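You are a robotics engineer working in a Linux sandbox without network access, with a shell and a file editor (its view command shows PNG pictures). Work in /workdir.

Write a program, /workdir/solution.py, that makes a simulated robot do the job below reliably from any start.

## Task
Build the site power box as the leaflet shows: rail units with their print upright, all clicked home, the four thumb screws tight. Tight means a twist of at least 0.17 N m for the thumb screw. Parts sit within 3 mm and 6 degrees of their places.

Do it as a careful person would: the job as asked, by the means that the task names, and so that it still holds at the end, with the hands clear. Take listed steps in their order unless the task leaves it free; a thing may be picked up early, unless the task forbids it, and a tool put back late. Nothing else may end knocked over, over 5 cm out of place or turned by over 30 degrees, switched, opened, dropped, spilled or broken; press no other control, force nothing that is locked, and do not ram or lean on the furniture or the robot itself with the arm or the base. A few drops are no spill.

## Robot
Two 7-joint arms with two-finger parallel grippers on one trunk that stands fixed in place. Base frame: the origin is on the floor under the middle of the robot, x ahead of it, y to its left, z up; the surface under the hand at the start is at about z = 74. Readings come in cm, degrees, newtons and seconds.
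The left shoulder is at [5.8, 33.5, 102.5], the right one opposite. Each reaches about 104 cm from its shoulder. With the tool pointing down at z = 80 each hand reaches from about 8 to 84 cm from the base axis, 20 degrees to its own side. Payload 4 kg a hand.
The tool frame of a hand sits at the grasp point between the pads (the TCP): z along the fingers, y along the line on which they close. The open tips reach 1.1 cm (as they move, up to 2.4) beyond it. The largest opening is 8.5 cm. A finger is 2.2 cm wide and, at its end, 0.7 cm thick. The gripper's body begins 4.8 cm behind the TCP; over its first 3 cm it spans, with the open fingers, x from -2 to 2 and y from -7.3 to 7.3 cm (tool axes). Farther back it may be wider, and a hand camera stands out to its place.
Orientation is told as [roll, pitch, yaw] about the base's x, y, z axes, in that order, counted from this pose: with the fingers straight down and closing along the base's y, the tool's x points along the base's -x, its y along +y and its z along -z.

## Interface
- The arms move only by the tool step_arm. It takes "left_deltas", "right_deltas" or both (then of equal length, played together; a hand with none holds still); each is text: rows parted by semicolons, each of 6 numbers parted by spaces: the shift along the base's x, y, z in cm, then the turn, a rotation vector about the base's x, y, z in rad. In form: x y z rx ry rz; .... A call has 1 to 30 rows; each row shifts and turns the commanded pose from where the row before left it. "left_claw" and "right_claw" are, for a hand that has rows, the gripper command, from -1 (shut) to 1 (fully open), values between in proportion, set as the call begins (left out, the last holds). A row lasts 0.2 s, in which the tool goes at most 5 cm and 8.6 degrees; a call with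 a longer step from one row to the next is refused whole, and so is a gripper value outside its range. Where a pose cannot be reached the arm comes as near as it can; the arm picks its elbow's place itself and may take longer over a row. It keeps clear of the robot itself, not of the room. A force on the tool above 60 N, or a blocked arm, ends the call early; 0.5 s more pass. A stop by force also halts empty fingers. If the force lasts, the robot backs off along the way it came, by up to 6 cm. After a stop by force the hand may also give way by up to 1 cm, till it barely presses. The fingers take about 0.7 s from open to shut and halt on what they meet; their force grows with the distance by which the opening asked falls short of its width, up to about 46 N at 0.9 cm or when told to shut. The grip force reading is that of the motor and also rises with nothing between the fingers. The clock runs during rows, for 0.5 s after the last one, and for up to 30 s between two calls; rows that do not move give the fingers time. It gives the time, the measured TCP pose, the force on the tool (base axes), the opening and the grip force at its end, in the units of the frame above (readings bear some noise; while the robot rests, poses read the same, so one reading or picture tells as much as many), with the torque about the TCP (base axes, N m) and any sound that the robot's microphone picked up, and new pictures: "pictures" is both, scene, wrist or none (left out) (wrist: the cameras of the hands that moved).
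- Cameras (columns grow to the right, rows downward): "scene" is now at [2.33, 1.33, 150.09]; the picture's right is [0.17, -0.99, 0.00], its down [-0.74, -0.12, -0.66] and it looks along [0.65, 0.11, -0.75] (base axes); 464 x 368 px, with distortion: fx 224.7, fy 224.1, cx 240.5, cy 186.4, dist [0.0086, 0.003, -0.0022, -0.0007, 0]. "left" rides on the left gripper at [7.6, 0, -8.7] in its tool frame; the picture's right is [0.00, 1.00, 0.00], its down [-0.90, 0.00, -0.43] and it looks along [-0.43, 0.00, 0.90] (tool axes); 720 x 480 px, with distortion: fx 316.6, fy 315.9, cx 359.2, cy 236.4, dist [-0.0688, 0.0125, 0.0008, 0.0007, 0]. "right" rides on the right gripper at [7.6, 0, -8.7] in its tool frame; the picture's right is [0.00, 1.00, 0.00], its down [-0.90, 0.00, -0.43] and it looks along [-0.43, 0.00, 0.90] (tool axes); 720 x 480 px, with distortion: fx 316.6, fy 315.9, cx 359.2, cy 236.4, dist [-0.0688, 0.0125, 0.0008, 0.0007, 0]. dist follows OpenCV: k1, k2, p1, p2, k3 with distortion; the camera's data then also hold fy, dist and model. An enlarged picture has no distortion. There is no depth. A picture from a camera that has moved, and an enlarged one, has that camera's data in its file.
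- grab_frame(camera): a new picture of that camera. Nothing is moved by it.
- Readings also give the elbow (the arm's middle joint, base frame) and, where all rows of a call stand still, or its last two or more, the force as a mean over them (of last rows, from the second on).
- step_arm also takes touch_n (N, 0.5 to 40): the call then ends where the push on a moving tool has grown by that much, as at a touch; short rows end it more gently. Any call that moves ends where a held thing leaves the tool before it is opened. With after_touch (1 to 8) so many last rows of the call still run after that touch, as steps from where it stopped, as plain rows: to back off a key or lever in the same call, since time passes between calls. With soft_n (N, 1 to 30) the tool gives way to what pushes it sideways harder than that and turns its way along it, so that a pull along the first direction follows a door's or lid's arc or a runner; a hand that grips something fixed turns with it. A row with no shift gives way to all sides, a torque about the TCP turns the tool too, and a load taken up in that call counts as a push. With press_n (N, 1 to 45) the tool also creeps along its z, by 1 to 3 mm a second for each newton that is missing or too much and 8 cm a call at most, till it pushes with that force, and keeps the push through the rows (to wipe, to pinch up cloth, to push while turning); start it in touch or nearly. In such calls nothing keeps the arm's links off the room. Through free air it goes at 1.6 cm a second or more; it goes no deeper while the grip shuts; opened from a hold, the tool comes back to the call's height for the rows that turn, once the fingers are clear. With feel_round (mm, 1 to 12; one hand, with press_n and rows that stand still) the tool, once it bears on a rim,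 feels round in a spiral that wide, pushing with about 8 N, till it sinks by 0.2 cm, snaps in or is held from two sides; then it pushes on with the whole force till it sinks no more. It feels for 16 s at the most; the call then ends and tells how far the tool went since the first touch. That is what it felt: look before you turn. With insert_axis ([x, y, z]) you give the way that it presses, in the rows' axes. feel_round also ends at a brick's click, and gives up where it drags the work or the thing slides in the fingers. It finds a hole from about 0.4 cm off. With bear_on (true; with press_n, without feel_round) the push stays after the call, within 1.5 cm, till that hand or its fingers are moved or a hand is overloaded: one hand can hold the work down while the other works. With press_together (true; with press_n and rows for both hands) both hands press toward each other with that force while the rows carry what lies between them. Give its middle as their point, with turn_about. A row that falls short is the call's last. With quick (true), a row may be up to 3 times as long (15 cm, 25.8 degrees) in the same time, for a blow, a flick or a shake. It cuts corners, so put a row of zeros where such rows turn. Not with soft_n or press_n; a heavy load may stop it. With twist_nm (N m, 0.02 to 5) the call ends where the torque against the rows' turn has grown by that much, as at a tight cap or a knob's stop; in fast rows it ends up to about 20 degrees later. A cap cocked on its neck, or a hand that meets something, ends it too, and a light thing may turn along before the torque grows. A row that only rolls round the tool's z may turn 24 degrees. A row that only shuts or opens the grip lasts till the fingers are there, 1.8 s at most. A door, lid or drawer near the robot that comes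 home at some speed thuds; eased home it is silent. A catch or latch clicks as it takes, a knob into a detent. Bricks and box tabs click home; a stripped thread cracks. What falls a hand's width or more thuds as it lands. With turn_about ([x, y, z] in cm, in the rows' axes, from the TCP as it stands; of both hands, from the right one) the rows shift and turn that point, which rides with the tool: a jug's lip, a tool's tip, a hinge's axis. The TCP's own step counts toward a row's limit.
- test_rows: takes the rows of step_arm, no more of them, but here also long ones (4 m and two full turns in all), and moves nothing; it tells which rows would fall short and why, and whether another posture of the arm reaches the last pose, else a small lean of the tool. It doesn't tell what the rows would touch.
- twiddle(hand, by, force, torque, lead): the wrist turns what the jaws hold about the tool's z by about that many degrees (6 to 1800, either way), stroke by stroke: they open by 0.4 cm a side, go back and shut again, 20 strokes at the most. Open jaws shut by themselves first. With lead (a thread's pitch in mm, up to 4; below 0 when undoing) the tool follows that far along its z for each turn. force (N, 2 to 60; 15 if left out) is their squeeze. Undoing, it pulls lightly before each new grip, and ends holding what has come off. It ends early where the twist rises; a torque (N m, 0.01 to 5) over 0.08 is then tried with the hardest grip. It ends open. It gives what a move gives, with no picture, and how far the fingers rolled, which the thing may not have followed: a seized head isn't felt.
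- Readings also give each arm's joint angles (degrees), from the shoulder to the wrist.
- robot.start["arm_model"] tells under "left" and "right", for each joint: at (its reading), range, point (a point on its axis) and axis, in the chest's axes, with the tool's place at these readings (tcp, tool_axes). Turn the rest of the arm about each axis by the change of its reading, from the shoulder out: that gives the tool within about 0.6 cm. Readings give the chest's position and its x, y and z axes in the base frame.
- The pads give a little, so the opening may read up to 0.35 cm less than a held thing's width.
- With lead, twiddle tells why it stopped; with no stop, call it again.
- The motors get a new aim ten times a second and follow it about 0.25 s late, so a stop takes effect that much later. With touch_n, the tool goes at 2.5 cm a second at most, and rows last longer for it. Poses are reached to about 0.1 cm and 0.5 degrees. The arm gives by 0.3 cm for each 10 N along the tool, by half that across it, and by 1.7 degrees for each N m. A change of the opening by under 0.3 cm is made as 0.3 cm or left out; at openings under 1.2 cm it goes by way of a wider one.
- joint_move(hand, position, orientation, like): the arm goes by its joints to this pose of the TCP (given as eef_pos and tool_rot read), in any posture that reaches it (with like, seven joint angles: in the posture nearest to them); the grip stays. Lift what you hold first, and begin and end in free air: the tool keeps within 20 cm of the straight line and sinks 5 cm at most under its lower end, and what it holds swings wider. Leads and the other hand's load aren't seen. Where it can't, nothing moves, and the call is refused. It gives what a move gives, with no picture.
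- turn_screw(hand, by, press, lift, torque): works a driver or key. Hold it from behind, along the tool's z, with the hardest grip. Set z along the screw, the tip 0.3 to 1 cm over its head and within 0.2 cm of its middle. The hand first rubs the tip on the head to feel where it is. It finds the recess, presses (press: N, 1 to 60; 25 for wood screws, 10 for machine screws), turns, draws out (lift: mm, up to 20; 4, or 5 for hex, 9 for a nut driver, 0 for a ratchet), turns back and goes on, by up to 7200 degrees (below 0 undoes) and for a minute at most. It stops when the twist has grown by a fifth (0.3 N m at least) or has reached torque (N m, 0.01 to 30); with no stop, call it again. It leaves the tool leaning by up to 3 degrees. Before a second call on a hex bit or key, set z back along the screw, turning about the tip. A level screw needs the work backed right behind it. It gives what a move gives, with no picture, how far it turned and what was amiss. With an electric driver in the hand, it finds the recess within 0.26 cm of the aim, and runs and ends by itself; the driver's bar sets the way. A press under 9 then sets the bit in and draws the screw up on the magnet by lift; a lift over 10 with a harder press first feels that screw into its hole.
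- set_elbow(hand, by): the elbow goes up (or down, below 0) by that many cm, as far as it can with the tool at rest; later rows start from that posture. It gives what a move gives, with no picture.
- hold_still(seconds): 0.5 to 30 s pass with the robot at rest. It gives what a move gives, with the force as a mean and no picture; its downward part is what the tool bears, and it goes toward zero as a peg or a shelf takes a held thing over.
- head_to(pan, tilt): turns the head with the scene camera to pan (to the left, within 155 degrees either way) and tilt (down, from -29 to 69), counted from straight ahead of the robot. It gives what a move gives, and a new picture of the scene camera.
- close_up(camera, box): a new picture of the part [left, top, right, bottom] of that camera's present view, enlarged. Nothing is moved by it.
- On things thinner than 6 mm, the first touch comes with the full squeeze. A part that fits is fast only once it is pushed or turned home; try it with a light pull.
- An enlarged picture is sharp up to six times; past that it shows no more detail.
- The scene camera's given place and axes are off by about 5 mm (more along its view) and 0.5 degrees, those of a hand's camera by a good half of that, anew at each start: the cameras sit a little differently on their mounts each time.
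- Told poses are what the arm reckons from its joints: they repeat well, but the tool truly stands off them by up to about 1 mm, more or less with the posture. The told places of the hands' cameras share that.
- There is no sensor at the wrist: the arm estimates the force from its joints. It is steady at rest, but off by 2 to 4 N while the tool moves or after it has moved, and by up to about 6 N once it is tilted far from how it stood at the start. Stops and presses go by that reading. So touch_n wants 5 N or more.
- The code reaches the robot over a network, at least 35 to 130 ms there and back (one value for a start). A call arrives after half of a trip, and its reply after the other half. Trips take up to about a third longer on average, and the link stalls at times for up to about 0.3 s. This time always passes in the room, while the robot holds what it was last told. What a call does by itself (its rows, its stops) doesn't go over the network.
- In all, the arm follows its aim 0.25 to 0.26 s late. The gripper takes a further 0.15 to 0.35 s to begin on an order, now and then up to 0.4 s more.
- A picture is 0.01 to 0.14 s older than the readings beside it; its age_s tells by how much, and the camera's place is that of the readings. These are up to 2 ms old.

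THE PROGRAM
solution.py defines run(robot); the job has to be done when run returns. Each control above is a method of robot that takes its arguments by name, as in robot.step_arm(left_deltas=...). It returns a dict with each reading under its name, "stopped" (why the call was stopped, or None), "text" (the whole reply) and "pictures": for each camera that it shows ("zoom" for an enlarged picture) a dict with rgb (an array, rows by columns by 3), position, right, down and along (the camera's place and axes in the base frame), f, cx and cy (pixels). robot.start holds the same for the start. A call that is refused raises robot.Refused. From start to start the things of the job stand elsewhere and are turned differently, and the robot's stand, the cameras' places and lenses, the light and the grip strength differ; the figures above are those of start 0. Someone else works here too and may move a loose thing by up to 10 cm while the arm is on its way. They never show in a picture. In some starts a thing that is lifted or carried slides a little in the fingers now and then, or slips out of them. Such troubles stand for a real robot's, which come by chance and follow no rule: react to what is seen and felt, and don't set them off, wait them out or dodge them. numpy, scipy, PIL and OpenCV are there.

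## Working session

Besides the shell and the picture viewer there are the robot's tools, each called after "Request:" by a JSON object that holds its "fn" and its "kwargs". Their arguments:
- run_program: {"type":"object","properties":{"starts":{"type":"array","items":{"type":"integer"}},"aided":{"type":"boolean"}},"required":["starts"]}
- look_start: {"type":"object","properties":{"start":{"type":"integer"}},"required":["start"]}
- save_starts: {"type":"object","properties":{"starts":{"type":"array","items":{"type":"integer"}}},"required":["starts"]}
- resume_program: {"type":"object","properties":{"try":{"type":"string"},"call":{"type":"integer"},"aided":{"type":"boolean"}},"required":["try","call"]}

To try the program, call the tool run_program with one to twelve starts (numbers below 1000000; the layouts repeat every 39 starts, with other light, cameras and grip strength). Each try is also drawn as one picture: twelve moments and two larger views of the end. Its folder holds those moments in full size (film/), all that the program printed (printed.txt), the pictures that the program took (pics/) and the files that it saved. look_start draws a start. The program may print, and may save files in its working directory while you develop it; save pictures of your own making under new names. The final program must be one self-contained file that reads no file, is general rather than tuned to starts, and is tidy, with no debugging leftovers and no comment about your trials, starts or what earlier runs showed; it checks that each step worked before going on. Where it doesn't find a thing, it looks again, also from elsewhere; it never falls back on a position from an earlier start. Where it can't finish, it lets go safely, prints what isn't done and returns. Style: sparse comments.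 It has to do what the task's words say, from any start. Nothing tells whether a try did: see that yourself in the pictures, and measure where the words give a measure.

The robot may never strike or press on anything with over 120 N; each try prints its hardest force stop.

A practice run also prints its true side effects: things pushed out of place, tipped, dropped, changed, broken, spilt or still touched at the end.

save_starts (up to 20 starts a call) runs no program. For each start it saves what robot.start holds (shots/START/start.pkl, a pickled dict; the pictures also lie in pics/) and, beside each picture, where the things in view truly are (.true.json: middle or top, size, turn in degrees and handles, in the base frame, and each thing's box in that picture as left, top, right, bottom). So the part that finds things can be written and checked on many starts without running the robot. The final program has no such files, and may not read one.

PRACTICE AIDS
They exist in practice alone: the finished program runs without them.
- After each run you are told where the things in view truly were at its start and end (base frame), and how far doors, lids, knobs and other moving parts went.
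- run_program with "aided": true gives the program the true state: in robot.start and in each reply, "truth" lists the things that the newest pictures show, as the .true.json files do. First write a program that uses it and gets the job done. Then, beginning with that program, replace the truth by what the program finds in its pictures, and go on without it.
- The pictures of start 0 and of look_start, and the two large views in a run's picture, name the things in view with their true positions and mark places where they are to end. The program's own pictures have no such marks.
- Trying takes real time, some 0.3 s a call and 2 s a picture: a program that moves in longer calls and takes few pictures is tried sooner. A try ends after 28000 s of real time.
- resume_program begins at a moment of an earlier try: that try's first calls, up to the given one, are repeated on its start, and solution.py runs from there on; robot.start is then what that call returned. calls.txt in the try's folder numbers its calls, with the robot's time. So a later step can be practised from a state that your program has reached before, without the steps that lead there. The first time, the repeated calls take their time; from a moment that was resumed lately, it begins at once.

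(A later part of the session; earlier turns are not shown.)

```bash
cd /workdir; cat src/40_arm.py
```

```text
# ---------------------------------------------------------------- arms

class Kinematics:
    UPPER, FORE = 42.08, 31.43
    SWIVELS = np.arange(-45.0, 61.0, 15.0)

    def __init__(self, start, hand):
        model = start["arm_model"][hand]
        points = np.array(model["point"]) + start["chest position"]
        self.side = 1 if hand == "left" else -1
        self.signs = np.array([-self.side, 1, self.side, 1, self.side, 1, self.side])
        self.shoulder = np.r_[points[0, :2], points[1, 2]]
        self.hand = np.linalg.norm(np.subtract(model["tcp"], model["point"][5]))
        self.limits = np.array(model["range"])
        self.flange = np.eye(3)
        self.flange = self.chain(model["at"])[0][:3, :3].T @ np.array(model["tool_axes"]).T

    def chain(self, joints):
        """Tool pose, and each joint's axis and place."""
        frame, place, axes, places = np.eye(3), self.shoulder, [], []
        for k, length in enumerate((0, 0, self.UPPER, 0, self.FORE, 0, self.hand)):
            axes.append(self.signs[k] * frame[:, 1 if k % 2 else 2])
            places.append(place)
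            frame = frame @ turn("y" if k % 2 else "z", self.signs[k] * joints[k])
            place = place + length * frame[:, 2]
        return pose(place, frame @ self.flange), np.array(axes), np.array(places)

    def margin(self, joints):
        return np.minimum(joints - self.limits[:, 0], self.limits[:, 1] - joints)

    def solve(self, tools):
        """The best elbow-up posture for each tool pose, and its strain (inf when out of reach)."""
        wrist = backed(tools, self.hand)[..., None, :3, 3]
        length = np.linalg.norm(wrist - self.shoulder, axis=-1, keepdims=True)
        out = (wrist - self.shoulder) / length
        along = (self.UPPER ** 2 - self.FORE ** 2 + length ** 2) / (2 * length)
        aside, swivel = unit(np.cross(Z, out)), np.radians(self.SWIVELS)[:, None]
        bend = np.cos(swivel) * np.cross(out, aside) + self.side * np.sin(swivel) * aside
        elbow = along * out + np.sqrt(np.maximum(self.UPPER ** 2 - along ** 2, 0)) * bend

        def polar(v):
            return np.degrees(np.arctan2(v[..., 1], v[..., 0])), np.degrees(np.arccos(np.clip(unit(v)[..., 2], -1, 1)))

        j1, j2 = polar(elbow)
        behind = np.sum(elbow[..., :2] * out[..., :2], -1) < 0
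        j1, j2 = np.where(behind, j1 - 180 * np.sign(j1), j1), np.where(behind, -j2, j2)
        frame = turn("z", j1) @ turn("y", j2)
        j3, j4 = polar(np.einsum("...ji,...j->...i", frame, length * out - elbow))
        rest = np.swapaxes(frame @ turn("z", j3) @ turn("y", j4), -1, -2) @ tools[..., None, :3, :3] @ self.flange.T
        j5, j6 = polar(rest[..., 2])
        j7 = np.degrees(np.arctan2(rest[..., 2, 1], -rest[..., 2, 0]))
        joints = np.stack([j1, j2, j3, j4, j5, j6, j7], -1) * self.signs
        margin = self.margin(joints)[..., [0, 1, 2, 4, 5, 6]].min(-1)
        slack, outward = self.UPPER + self.FORE - length[..., 0], wrist[..., 1] * self.side
        strain = (((self.SWIVELS - 7) / 35) ** 2 + (np.maximum(30 - margin, 0) / 12) ** 2 + (np.maximum(30 - j6, 0) / 12) ** 2
                  + (np.maximum(5 - slack, 0) / 2) ** 2 + (np.maximum(j4 - 115, 0) / 12) ** 2 + (np.minimum(outward + 8, 0) / 12) ** 2)
        in_the_way = (wrist[..., 0] < 24) & (outward < 45) | (wrist[..., 0] < 12) | (outward < -27)
        strain[(margin < 6) | (slack < 0.8) | (j4 > 136) | (j6 < 10) | in_the_way] = np.inf
        best = strain.argmin(-1)[..., None]
        return np.take_along_axis(joints, best[..., None], -2)[..., 0, :], np.take_along_axis(strain, best, -1)[..., 0]

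    def strain(self, tools):
        return self.solve(tools)[1]

    def follow(self, joints, path):
        """The posture after following a path with the least joint motion, or None if a joint runs out."""
        joints = np.array(joints, float)
        for goal in path:
            for _ in range(3):
                tool, axes, places = self.chain(joints)
                jacobian = np.r_[np.cross(axes, tool[:3, 3] - places).T / 100, axes.T]
                error = np.r_[(goal[:3, 3] - tool[:3, 3]) / 100, rotvec(goal[:3, :3] @ tool[:3, :3].T)]
                joints += np.degrees(jacobian.T @ np.linalg.solve(jacobian @ jacobian.T + 1e-5 * np.eye(6), error))
            if self.margin(joints).min() < 2 or np.linalg.norm(error) > 0.005:
                return None
        return joints


def glide(a, b, step=4.8, extra_turns=0, pivot=0.0):
    """Poses from a to b. The point pivot cm behind the tool goes straight; the roll may go the long way round."""
    a, b = backed(a, pivot), backed(b, pivot)
    swing = rotvec(aligning(a[:3, 2], b[:3, 2]))
    roll = heading((spin(swing) @ a[:3, :3]).T @ b[:3, :3]) + 360 * extra_turns
    n = int(np.ceil(max(distance(a, b), np.hypot(np.degrees(np.linalg.norm(swing)), roll) * 4.8 / 8.3, 1e-3) / step))
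    t = np.arange(1, n + 1)[:, None] / n
    return list(backed(pose(a[:3, 3] + t * (b[:3, 3] - a[:3, 3]), spin(t * swing) @ a[:3, :3] @ turn("z", t[:, 0] * roll)), -pivot))


def arch(path, lacking):
    """The lowest arch over a path that gives each pose the height it lacks, in steps as long as a row allows."""
    path = np.array(path)
    heights = path[:, 2, 3] + np.maximum(lacking, 0)
    along = np.arange(len(path))
    points = np.r_[np.c_[along, heights], [[0, 0], [along[-1], 0]]]
    knots = np.sort([k for k in ConvexHull(points).vertices if k < len(path)])
    path[:, 2, 3] = np.interp(along, knots, heights[knots])
    dense = [path[0]] + [at for a, b in zip(path, path[1:]) for at in glide(a, b, 1.0)]
    kept = dense[:1]
    for at, following in zip(dense[1:], dense[2:]):
        if distance(kept[-1], following) > 4.9 or angle(kept[-1], following) > 8.4:
            kept.append(at)
    return kept + dense[-1:]


class Arm:
    def __init__(self, robot, name, readings):
        self.robot, self.name, self.readings = robot, name, readings
        self.kinematics, self.camera = Kinematics(robot.start, name), Camera()
        self.aim, self.trail, self.opening = self.tool, self.tool, WIDEST
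        self.mount = inv(self.tool) @ camera_pose(robot.start["pictures"][name])
        self.held = self.hold = self.grasp = None
        self.clicked = False

    def reading(self, key):
        return np.array(self.readings[f"{self.name}_{key}"], float)

    @property
    def tool(self):
        return pose(self.reading("eef_pos"), Rotation.from_euler("xyz", self.reading("tool_rot"), degrees=True).as_matrix() @ DOWN)

    @property
    def gap(self):
        return float(self.reading("finger_gap"))

    @property
    def emptied(self):
        return self.held is not None and self.gap < self.grasp.width - 0.5

    @property
    def bulk(self):
        """Points all over the hand and what it holds."""
        points = box_points(sum(hand_boxes(min(self.gap, self.opening), max(self.gap, self.opening)), []), 2.5)
        return np.vstack([points, apply(self.hold, bulk_points(self.held.kind))]) if self.held else points

    def call(self, control, **arguments):
        try:
            reply = getattr(self.robot, control)(**arguments)
        except self.robot.Refused as refusal:
            raise Failed(f"{control} was refused: {refusal}") from refusal
        self.readings.update(reply)
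        self.clicked |= any("heard" in line and "snap" in line for line in reply["text"].splitlines())
        return reply

    def run(self, path, opening=None, **options):
        """Plays tool poses as rows and returns the last reply."""
        if opening is not None:
            self.opening = opening
            options[f"{self.name}_claw"] = float(np.clip(2 * opening / WIDEST - 1, -1, 1))
        for first in range(0, len(path), 30):
            steps = list(itertools.pairwise([self.aim] + path[first:first + 30]))
            rows = [np.r_[b[:3, 3] - a[:3, 3], rotvec(b[:3, :3] @ a[:3, :3].T)] for a, b in steps]
            text = ";".join(" ".join(f"{v:.5f}" for v in row) for row in rows)
            reply = self.call("step_arm", **{f"{self.name}_deltas": text}, **options)
            self.trail, self.aim = self.aim, steps[-1][1]
            if reply["stopped"]:
                way = np.array([at for a, b in steps for at in [a] + glide(a, b, 0.05)])
                self.aim = way[np.argmin(distance(way, self.tool) + angle(way, self.tool) / 10)]
                break
        return reply

    def line(self, goal, step=4.8, **options):
        return self.run(glide(self.aim, goal, step), **options)

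    def grip(self, opening):
        return self.run([self.aim], opening=opening)

    def swing(self, goal):
        joints, strain = self.kinematics.solve(goal)
        like = {"like": joints.round(1).tolist()} if np.isfinite(strain) else {}
        euler = Rotation.from_matrix(goal[:3, :3] @ DOWN).as_euler("xyz", degrees=True)
        self.call("joint_move", hand=self.name, position=goal[:3, 3].tolist(), orientation=euler.tolist(), **like)
        self.aim = goal

    def picture(self, box, shadow=0.25):
        reply = self.call("close_up", camera=self.name, box=list(box))
        return Picture(reply["pictures"]["zoom"], self.camera, self.tool, self.gap, shadow)

    def lower(self, goal, force, near, step=2.0):
        """Goes toward goal until the hand is near it or is stopped twice at one place."""
        stop = None
        while self.line(goal, step, touch_n=force)["stopped"] and not self.emptied and distance(self.tool, goal) > near:
            if stop is not None and distance(stop, self.tool) < 0.3:
                break
            stop = self.tool
        return distance(self.tool, goal) <= near and not self.emptied

    def route(self, start, joints, goal, relief, then):
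        """The shortest path over the relief to a pose above goal from which the arm can go on, or None."""
        bulk, best = self.bulk, None
        for extra_turns in (0, 1, -1):
            line = np.array([start] + glide(start, goal, 1.5, extra_turns, self.kinematics.hand))
            over = arch(line, relief.lacking(line, bulk, 3))
            path = (glide(start, over[0], 3.0) if distance(start, over[0]) > 0.1 else []) + over[1:]
            if best is None or len(path) < len(best):
                reached = self.kinematics.follow(joints, path + [goal, *then])
                if reached is not None and self.comfortable(reached):
                    best = path
        return best

    def within_reach(self, tool):
        """The pose, drawn toward the shoulder as far as need be."""
        inward = unit((self.kinematics.shoulder - tool[:3, 3]) * (1, 1, 0))
        tools = pose(np.outer([0, 1.5, 3, 4.5], inward)) @ tool
        return tools[np.argmax(np.isfinite(self.kinematics.strain(tools)))]

    def comfortable(self, joints):
        places = self.kinematics.chain(joints)[2]
        return self.kinematics.margin(joints).min() > 4 and places[3, 2] > self.kinematics.shoulder[2] + 2 and abs(joints[2]) < 125

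    def travel(self, goal, relief, then=(), opening=None):
        """Goes to goal, or as far above it as the relief asks."""
        self.opening = self.opening if opening is None else opening
        for afresh in (False, True):
            if afresh:
                self.unwind(goal, relief, then)
            path = self.route(self.aim, self.reading("joint angles"), goal, relief, then)
            if path is not None:
                self.free(path + path[-1:], opening)
                self.aim = self.tool
                if distance(self.aim, path[-1]) < 1 and angle(self.aim, path[-1]) < 3:
                    return
        raise Failed(f"the {self.name} arm finds no way")

    def free(self, path, opening=None):
        """Plays a path on which nothing should be met or lost."""
        stopped = self.run(path, opening)["stopped"]
        if stopped or self.emptied:
            raise Failed(f"the {self.name} arm was interrupted: {stopped}")

    def hubs(self, like):
        """High, near poses that are turned much like the given one, the easiest first."""
        level = pose((0, 0, 0), aligning(like[:3, 2], -Z) @ like[:3, :3])
        turns = np.concatenate([yawed([0, -20, 20]) @ level, pose(rotation=like[None, :3, :3])])
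        hubs = (pose(grid([42, 50], self.kinematics.side * np.array([5, 20, 35, 50]), [101]))[:, None] @ turns).reshape(-1, 4, 4)
        costs = self.kinematics.strain(hubs) + distance(hubs, like) / 20 + angle(hubs, like) / 40 + (hubs[:, 0, 3] - 42) / 8
        return hubs[np.argsort(costs)[:np.isfinite(costs).sum()]]

    def unwind(self, goal, relief, then):
        """Takes a fresh posture, high above the table, from which goal can be reached."""
        fit_for_goal = (hub for hub in self.hubs(goal)[:12] if self.route(hub, self.kinematics.solve(hub)[0], goal, relief, then))
        fresh = next(fit_for_goal, None)
        if fresh is None:
            raise Failed(f"the {self.name} arm finds no way")
        inward = pose((42, self.kinematics.side * np.clip(self.aim[1, 3] * self.kinematics.side, 15, 50), 101), self.aim[:3, :3])
        joints = self.reading("joint angles")
        paths = (self.route(self.aim, joints, hub, relief, ()) for hub in [*self.hubs(self.aim)[:6], inward])
        self.free(next(filter(None, paths), None) or glide(self.aim, raised(self.aim, max(0, 101 - self.aim[2, 3]))))
        self.swing(fresh)
```

Request:
{"fn": "resume_program", "kwargs": {"try": "019_start41", "call": 201}}

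```text
start 41: the program ran to its end; ended at 482 s after 20 calls; force stops 0; side effects: none; picture: runs/020_start41/film.png
truly, at the start (base frame, cm): power box case middle [55.9, -3.2, 76.7], turned -89.0 degrees; copper busbar middle [33.4, -30.4, 75.4], turned 92.0 degrees; cable gland middle [33.4, 3.8, 75.7], turned 146.0 degrees; power box cover middle [65.2, 34.9, 76.2], turned -161.0 degrees; main switch middle [57.8, -53.6, 75.8], turned -80.0 degrees; earth leakage trip middle [73.9, -32.1, 75.8], turned -97.0 degrees; surge arrester middle [67.7, -39.3, 77.0], turned -103.0 degrees; supply lamp middle [69.5, -48.4, 74.9], turned -170.0 degrees; circuit breaker middle [37.3, -54.0, 74.9], turned -20.0 degrees; circuit breaker middle [61.0, -24.5, 74.9], turned 97.0 degrees; circuit breaker middle [52.4, -30.3, 74.9], turned 45.0 degrees; neutral block middle [55.2, -40.4, 77.0], turned -69.0 degrees; earth block middle [46.9, -50.6, 74.9], turned -176.0 degrees; yellow site outlet middle [41.5, -21.4, 76.6], turned -20.0 degrees; blue site outlet middle [35.0, -11.1, 76.6], turned -65.0 degrees; blue site outlet middle [39.9, -37.8, 76.6], turned -85.0 degrees
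truly, at the end (base frame, cm): power box case middle [55.9, -3.2, 76.7], turned -89.0 degrees; copper busbar middle [55.2, -3.2, 76.0], turned 91.0 degrees; cable gland middle [55.6, 11.0, 77.7], turned 91.0 degrees; power box cover middle [65.2, 34.9, 76.2], turned -161.0 degrees; main switch middle [59.9, 6.6, 78.0], turned -89.0 degrees; earth leakage trip middle [60.0, 2.6, 78.0], turned -89.0 degrees; surge arrester middle [60.0, -0.5, 77.6], turned -89.0 degrees; supply lamp middle [60.1, -2.7, 77.6], turned -89.0 degrees; circuit breaker middle [61.0, -24.5, 74.9], turned 97.0 degrees; circuit breaker middle [52.4, -30.3, 74.9], turned 45.0 degrees; neutral block middle [55.2, -40.4, 77.0], turned -69.0 degrees; earth block middle [46.5, -50.9, 74.9], turned -171.0 degrees; yellow site outlet middle [41.5, -21.4, 76.6], turned -20.0 degrees; blue site outlet middle [35.0, -11.1, 76.6], turned -65.0 degrees; blue site outlet middle [39.9, -37.8, 76.6], turned -85.0 degrees; breaker window middle [40.0, 34.5, 75.2], turned 84.0 degrees
calls 217 cpu 6 real 361
```

```bash
cd /workdir; cat src/60_job.py
```

```text
# ---------------------------------------------------------------- the job

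AHEAD, AT_HAND = (150, 10, 570, 290), (70, 10, 650, 397)
WIDE_VIEWS = [(-19, 16), (-19, 45), (7, 45), (7, 16)]
CLOSE_VIEWS = [(-22, 11), (-22, 32), (-22, 53), (0, 53), (0, 32), (0, 11), (20, 11), (20, 32), (20, 53)]
ROUND_VIEWS = [(40, range(90, 271, 30), (0, 25, 45)), (33, (100, 115, 130), (45,)), (33, (230, 245, 260), (45,))]
CLICKING = RAIL_UNITS + OUTLETS + [WINDOW]
TIGHT = 0.22


class Job:
    def __init__(self, robot):
        readings = dict(robot.start)
        self.arms = [Arm(robot, name, readings) for name in HANDS]
        self.scene = Scene(table_middle(robot.start["pictures"]["scene"]))
        self.active = self.arms[0]

    def park(self, arm):
        arm.travel(pose((36, 48 * arm.kinematics.side, 105), turn("z", 180) @ DOWN), self.scene.relief(), opening=WIDEST)

    def use(self, arm):
        if self.active is not arm:
            self.park(self.active)
        self.active = arm

    # ------------------------------------------------------------ looking

    def overlook(self, point, far, arms=None, yaws=range(90, 271, 30), leans=(0, 25, 45)):
        """A picture of a point from far cm away, or None if there is no way there."""
        choices = []
        for arm in arms or self.arms:
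            turns = pose(rotation=(turn("z", yaws)[:, None] @ turn("y", leans) @ DOWN).reshape(-1, 3, 3))
            cameras = turns @ arm.mount
            tools = pose(point - far * cameras[:, :3, :3] @ unit(np.array([0, -0.27, 1])) - cameras[:, :3, 3]) @ turns
            costs = arm.kinematics.strain(tools) + angle(arm.aim, tools) / 90 + 3 * (arm is not self.active)
            choices.append((costs.min(), arm, tools[costs.argmin()]))
        cost, arm, tool = min(choices, key=lambda choice: choice[0])
        if np.isfinite(cost):
            with suppress(Failed):
                self.use(arm)
                arm.travel(tool, self.scene.relief(), opening=WIDEST)
                return arm.picture(AHEAD)

    def sweep(self, arm, views, far):
        """Pictures of the arm's half of the table, one by one."""
        for x, y in views:
            place = np.r_[self.scene.table + (x, y * arm.kinematics.side), TABLE_Z]
            picture = self.overlook(place, far, [arm], [180], [25]) or self.overlook(place, far - 3, [arm])
            if picture:
                yield picture

    def survey(self):
        scene, pictures = self.scene, []
        for arm in self.arms:
            arm.line(raised(arm.aim, max(0, 105 - arm.aim[2, 3])), opening=WIDEST)
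        for arm in self.arms[::-1]:
            own = list(self.sweep(arm, WIDE_VIEWS, 48))
            own += filter(None, [self.overlook(np.r_[scene.table - (9, 0), TABLE_Z], 36, [arm], [yaw]) for yaw in (115, 245)])
            arm.camera.balance(own)
            pictures += own
        scene.align(pictures)
        scene.search(pictures, LARGE, single=True)
        calibrate(pictures, scene.known, [])
        scene.find_leaflet(pictures)
        scene.search(pictures)
        calibrate(pictures, [t for t in scene.known if t.kind not in (LEAFLET, WINDOW, SCREW, BUSBAR)], [])
        if scene.lost:
            self.recover([place for picture in pictures for place in scene.strangers(picture)])

    def rescan(self, place, wanted=()):
        """Looks at a place from above and, while one of the wanted things is missing, from two sides."""
        scene, pictures, focus, missing = self.scene, [], place, wanted
        for far, yaws, leans in ROUND_VIEWS:
            if missing and len(pictures) == 1:
                focus = scene.trace(missing[0], pictures, place)
            if (missing or not pictures) and (picture := self.overlook(np.r_[focus[:2], TABLE_Z + 2], far, None, yaws, leans)):
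                pictures.append(picture)
                scene.recheck(pictures)
                scene.search(pictures, levels=[SURE])
                missing = [thing for thing in wanted if thing.pose is None and thing.kind.holds]
        if pictures:
            for thing in missing:
                scene.hunt(thing, pictures, focus)
            scene.confirm(pictures[0], place)
            scene.search(pictures, levels=[CONVINCING] * 2)

    def recover(self, suspects=()):
        """Looks for lost things: where they were and at unexplained places, then all over the table and in the case."""
        scene, tried = self.scene, []
        for _ in range(3):
            for thing in scene.lost:
                if thing.pose is None and thing.last is not None:
                    place, thing.last = thing.last, None
                    self.rescan(place, [thing])
        for place in suspects:
            if scene.lost and all(np.linalg.norm(place - other) > 8 for other in tried):
                tried.append(place)
                self.rescan(place)
        for arm in sorted(self.arms, key=lambda arm: arm is not self.active):
            views = self.sweep(arm, CLOSE_VIEWS, 36)
            while scene.lost and (picture := next(views, None)):
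                scene.recheck([picture])
                scene.search([picture])
                tried += scene.strangers(picture)
        for place in [t.centre for t in scene.known if t is scene.case] + tried[:6]:
            if scene.lost:
                self.rescan(place, scene.lost)
        for thing in scene.lost:
            thing.last = None

    def find(self, kind):
        """The loose things of a kind; those astray come before the others."""
        scene = self.scene
        if any(t.last is not None for t in scene.lost) or not {kind, CASE} <= {t.kind for t in scene.known}:
            self.recover()
        for wanted in (CASE, kind):
            if not any(t.kind is wanted for t in scene.known):
                raise Failed(f"the {wanted.name} is not to be seen")
        things = [t for t in scene.known if t.kind is kind]
        return [t for t in things if t.astray] or things

    def look(self, arm, focus, slides=SLIDES[:1]):
        """Checks the surroundings of a point from where the hand is; returns the places near it that are unexplained."""
        scene, picture = self.scene, arm.picture(AT_HAND, shadow=1.0)
        carried = self.check_hold(arm, picture, slides) if arm.held else []
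        scene.confirm(picture, focus, carried)
        return [place for place in scene.strangers(picture, carried) if np.linalg.norm((place - focus)[:2]) < 10]

    def check_hold(self, arm, picture, slides):
        """Measures how the thing lies in the fingers."""
        thing, others, pads = arm.held, self.scene.parts(), backed(arm.tool, 1 - fingertip(arm.gap))
        if arm.emptied:
            raise Failed(f"the {thing.kind.name} slipped")
        thing.pose = arm.tool @ arm.hold
        thing.merit = refit(thing, [picture], others, IN_HAND, SLID, pads, slides)
        if thing.merit < BELIED * thing.kind.plainness:
            thing.merit = refit(thing, [picture], others, IN_HAND, SLID, pads, SLIDES)
        thing.oriented = thing.oriented or orient(thing, [picture], others)
        arm.hold = inv(arm.tool) @ thing.pose
        return thing.parts

    def approach(self, kind, seat):
        """Plans a move and checks it from close by until it holds."""
        scene, move, seen, examined = self.scene, None, None, False
        for attempt in range(7):
            things = self.find(kind)
            move = next_move(scene, self.arms, [move.thing] if move and move.thing in things else things, seat, move)
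            arm, thing = move.arm, move.thing
            view = arm.within_reach(standoff(move.tool))
            if seen is thing and arm is self.active and (attempt > 3 or distance(arm.aim, view) < 8 and angle(arm.aim, view) < 35):
                return move
            with move.shunned_on_failure():
                self.use(arm)
                arm.travel(view, self.scene.relief(), [move.tool], WIDEST)
            odd = self.look(arm, thing.centre)
            seen = thing if all(t.last is None for t in scene.lost) else None
            if seen and not examined and (odd or move.anchor is not None and not thing.oriented):
                self.rescan(odd[0] if odd else thing.centre)
                seen, examined = None, True
        raise Failed(f"the {kind.name} could not be made out")

    # ------------------------------------------------------------ handling

    def take(self, move):
        arm, thing, grasp, tool = move.arm, move.thing, move.grasp, move.tool
        along_pads = unit(Z - tool[2, 1] * tool[:3, 1])
        way = [pose(2.5 * along_pads) @ tool] * bool(along_pads[2] < 0.98) + [tool]
        arm.travel(way[0], self.scene.relief(), way, grasp.opening)
        if not all(arm.lower(at, 12, 0.3) for at in way):
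            raise Failed(f"the fingers met something at the {thing.kind.name}")
        arm.grip(0.0)
        if not -0.45 < arm.gap - grasp.width < 0.25:
            arm.grip(grasp.opening)
            arm.line(raised(way[0], 2))
            self.scene.lose(thing, gone=True)
            raise Failed(f"the fingers did not close on the {thing.kind.name}")
        arm.held, arm.hold, arm.grasp, arm.clicked = thing, inv(grasp.tool), grasp, False
        self.scene.things.remove(thing)

    def release(self, arm):
        thing = arm.held
        thing.pose = arm.tool @ arm.hold
        arm.grip(arm.grasp.opening)
        arm.held = None
        arm.line(raised(arm.aim, 2.5), 1.25)
        return thing

    def leave(self, thing, astray=False):
        """Enters a thing that the hand has let go of among those that lie about."""
        self.scene.things.append(thing)
        thing.astray, thing.trust, thing.handled, thing.shunned = astray, 1, thing.handled + 1, []
        if astray or thing.kind.at_rest(thing.pose):
            thing.put(thing.pose)
        else:
            self.scene.lose(thing, gone=True)

    def hover(self, move, slides=SLIDES[:1]):
        """Lifts the held thing, brings it straight over its place and returns the tool's pose at that place."""
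        arm, scene = move.arm, self.scene
        arm.free(glide(arm.aim, raised(arm.aim, 1.5), 0.75))
        for _ in range(3):
            arm.travel(move.goal @ inv(arm.hold), scene.relief())
            self.look(arm, move.goal[:3, 3], slides)
            if move.anchor is not None and move.anchor.pose is None:
                raise Failed("the case has moved")
            tool = move.goal @ inv(arm.hold)
            above = raised(tool, arm.aim[2, 3] - tool[2, 3])
            if distance(above, arm.aim) < 1 and angle(above, arm.aim) < 6:
                break
        planned = move.goal @ arm.grasp.tool
        slid = distance(tool, planned) > 0.5 or angle(tool, planned) > 5
        if slid and not has_room(tool[None], arm.grasp.width, arm.grasp.opening, scene.relief(), 0.4)[0]:
            raise Failed(f"the {move.thing.kind.name} has slid in the fingers")
        arm.free(glide(arm.aim, above))
        return tool

    def set_down(self, move):
        arm = move.arm
        tool = self.hover(move)
        if not arm.lower(raised(tool, -0.15), 10, 0.8):
            if not arm.emptied:
                self.scene.block(move.goal)
            raise Failed(f"the {move.thing.kind.name} could not be set down")
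        self.leave(self.release(arm))

    def feel_in(self, arm, tool, radius):
        """Lowers the held thing at its place, then at spots around that, until it sinks in."""
        kind = arm.held.kind
        allowed, step = 0.7 if kind in RAIL_UNITS + OUTLETS else 0.32, 0.2 if kind is SCREW else 2.0
        if kind is SCREW:
            arm.lower(raised(tool, 1.3), 10, 0.3)
        for aside in [0 * X, *(turn("z", np.arange(0, 360, 60)) @ X * radius)]:
            spot = pose(aside) @ tool
            if aside.any():
                arm.free([raised(arm.aim, 0.6), raised(spot, arm.aim[2, 3] + 0.6 - spot[2, 3])])
            depth = 0.7 if kind is SCREW else 1.5
            sunk = arm.lower(raised(spot, -depth), 10, depth + allowed, step)
            log("  proud %.2f" % (arm.tool[2, 3] - tool[2, 3]))
            if arm.emptied:
                raise Failed(f"the {kind.name} slipped")
            if sunk:
                return arm.tool[2, 3] - tool[2, 3] > -0.6 * depth
        return False

    def press_home(self, arm):
        """Presses the held part down; one that should click and does not is pressed harder and tried with a light pull."""
        kind = arm.held.kind
        if kind not in (SCREW, COVER):
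            arm.line(raised(arm.aim, -5), 1.0, touch_n=40)
        if kind not in CLICKING or arm.clicked:
            return True
        rest = arm.aim
        arm.run(glide(rest, raised(rest, -1.5), 0.3) + [raised(rest, -1.5), rest])
        if arm.clicked or arm.line(raised(rest, 1), 0.25, touch_n=7)["stopped"]:
            arm.line(rest)
            return True
        return False

    def seat(self, move):
        arm, thing, kind = move.arm, move.thing, move.thing.kind
        twins = move.goal @ kind.same
        home = kind in CLICKING and np.any((distance(twins, thing.pose) < 0.5) & (angle(twins, thing.pose) < 5)) and self.press_home(arm)
        for radius, slides in ((0.15, SLIDES[:1]), (0.3, SLIDES), (0.2, SLIDES)):
            home = home or self.feel_in(arm, self.hover(move, slides), radius) and self.press_home(arm)
        if not home:
            raise Failed(f"the {kind.name} does not go into its place")
        self.release(arm)

    def run_down(self, arm, stroke):
        """Turns a screw with the full grip: first past the length of its thread, then until a slow twist meets the torque."""
        step = angle(stroke[0], stroke[1])
        for turned in np.arange(0, 2 * SCREW_TURN, step * (len(stroke) - 1)):
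            arm.grip(0.0)
            if abs(arm.gap - SCREW_HEAD) > 0.4:
                raise Failed("the fingers did not close on the thumb screw")
            slow = round(22 / step) if turned > SCREW_TURN + 90 else 0
            if slow and "torque" in (arm.line(stroke[slow], 1.7, twist_nm=TIGHT)["stopped"] or ""):
                return
            arm.free(stroke[slow + 1:])
            arm.grip(SCREW_HEAD + 1)
            arm.free(stroke[-2::-1])
        raise Failed("a thumb screw does not tighten")

    def tighten(self, screw, seat):
        scene = self.scene
        arm, stroke = best_stroke(scene, sorted(self.arms, key=lambda arm: arm is not self.active), screw, seat)
        log("NOTE stroke", arm.name, len(stroke), tilt(stroke[0]).round())
        self.use(arm)
        arm.travel(arm.within_reach(standoff(scene.case.pose @ stroke[0])), scene.relief(), scene.case.pose @ stroke, WIDEST)
        self.look(arm, screw.centre)
        if not self.standing([screw], seat):
            raise Failed("a thumb screw does not stand in its hole")
        stroke = list(scene.case.pose @ stroke)
        arm.travel(stroke[0], scene.relief(), stroke, SCREW_HEAD + 1)
        try:
            if not arm.lower(stroke[0], 12, 0.3):
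                raise Failed("the fingers met something at the thumb screw")
            self.run_down(arm, stroke)
        finally:
            arm.grip(SCREW_HEAD + 1)
            arm.line(raised(arm.aim, 3))
        scene.things.remove(screw)

    def standing(self, screws, seat):
        """The screw that stands in a seat, if any."""
        case = self.scene.case.pose
        return next((s for s in screws if case is not None and s.pose is not None and upright(s.pose) and distance(s.pose, case @ seat) < 0.9), None)

    def let_go(self):
        """Frees the hand: sets down what it holds, or notes where that fell."""
        arm, scene = self.active, self.scene
        for attempt in range(4):
            if arm.emptied:
                thing, arm.held = arm.held, None
                thing.pose = pose(np.clip(arm.trail[:3, 3] - arm.tool[:3, 3], -4, 4)) @ arm.tool @ arm.hold
                scene.things.append(thing)
                scene.lose(thing, gone=True)
                thing.shunned = []
                arm.line(arm.within_reach(raised(arm.aim, 7)))
            with suppress(Failed):
                if arm.held and attempt < 3:
                    self.set_down(Planner(scene, self.arms, arm.held, None).stow(arm))
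                elif arm.held:
                    arm.lower(raised(arm.aim, TABLE_Z - arm.aim[2, 3]), 10, 0)
                    self.leave(self.release(arm))

    def advance(self, kind, seat):
        """One move toward fitting a part; tells whether it is fitted."""
        things = self.find(kind)
        if kind is SCREW and (screw := self.standing(things, seat)):
            self.tighten(screw, seat)
            return True
        move = self.approach(kind, raised(seat, SCREW_TRAVEL * (kind is SCREW)))
        with move.shunned_on_failure():
            self.take(move)
        if move.place is None:
            self.let_go()
        elif move.anchor is None:
            self.set_down(move)
        else:
            self.seat(move)
            if kind is not SCREW:
                return True
            move.thing.pose = move.goal
            self.leave(move.thing, astray=True)
        return False

    def fit_part(self, kind, seat):
        """Works on a part until it is fitted; after every second mishap it takes a fresh look at the part and the case."""
        scene, troubles = self.scene, []
        for _ in range(18):
            try:
                if self.advance(kind, seat):
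                    return scene.case.seated.append((kind, seat))
            except Failed as failure:
                log("FAILED", failure)
                troubles.append(str(failure))
                self.let_go()
                if troubles.count(troubles[-1]) > 4:
                    break
                if len(troubles) % 2 == 0 and not scene.lost:
                    for place in [t.centre for t in scene.known if t.kind in (kind, CASE)]:
                        self.rescan(place)
        raise Failed(troubles[-1] if troubles else f"the {kind.name} could not be brought to its place")

    def undone(self):
        return [f"{kind.name} not {'tight' if kind is SCREW else 'fitted'}" for kind, _ in STEPS[len(self.scene.case.seated):]]


def run(robot):
    job = Job(robot)
    try:
        job.survey()
        for kind, place in STEPS:
            job.fit_part(kind, pose(place))
    except Failed as failure:
        print(f"Stopped, as {failure}.")
    for arm in job.arms:
        with suppress(Failed):
            job.park(arm)
    print("Not done: " + ", ".join(job.undone()) if job.undone() else "The power box is built.")
```

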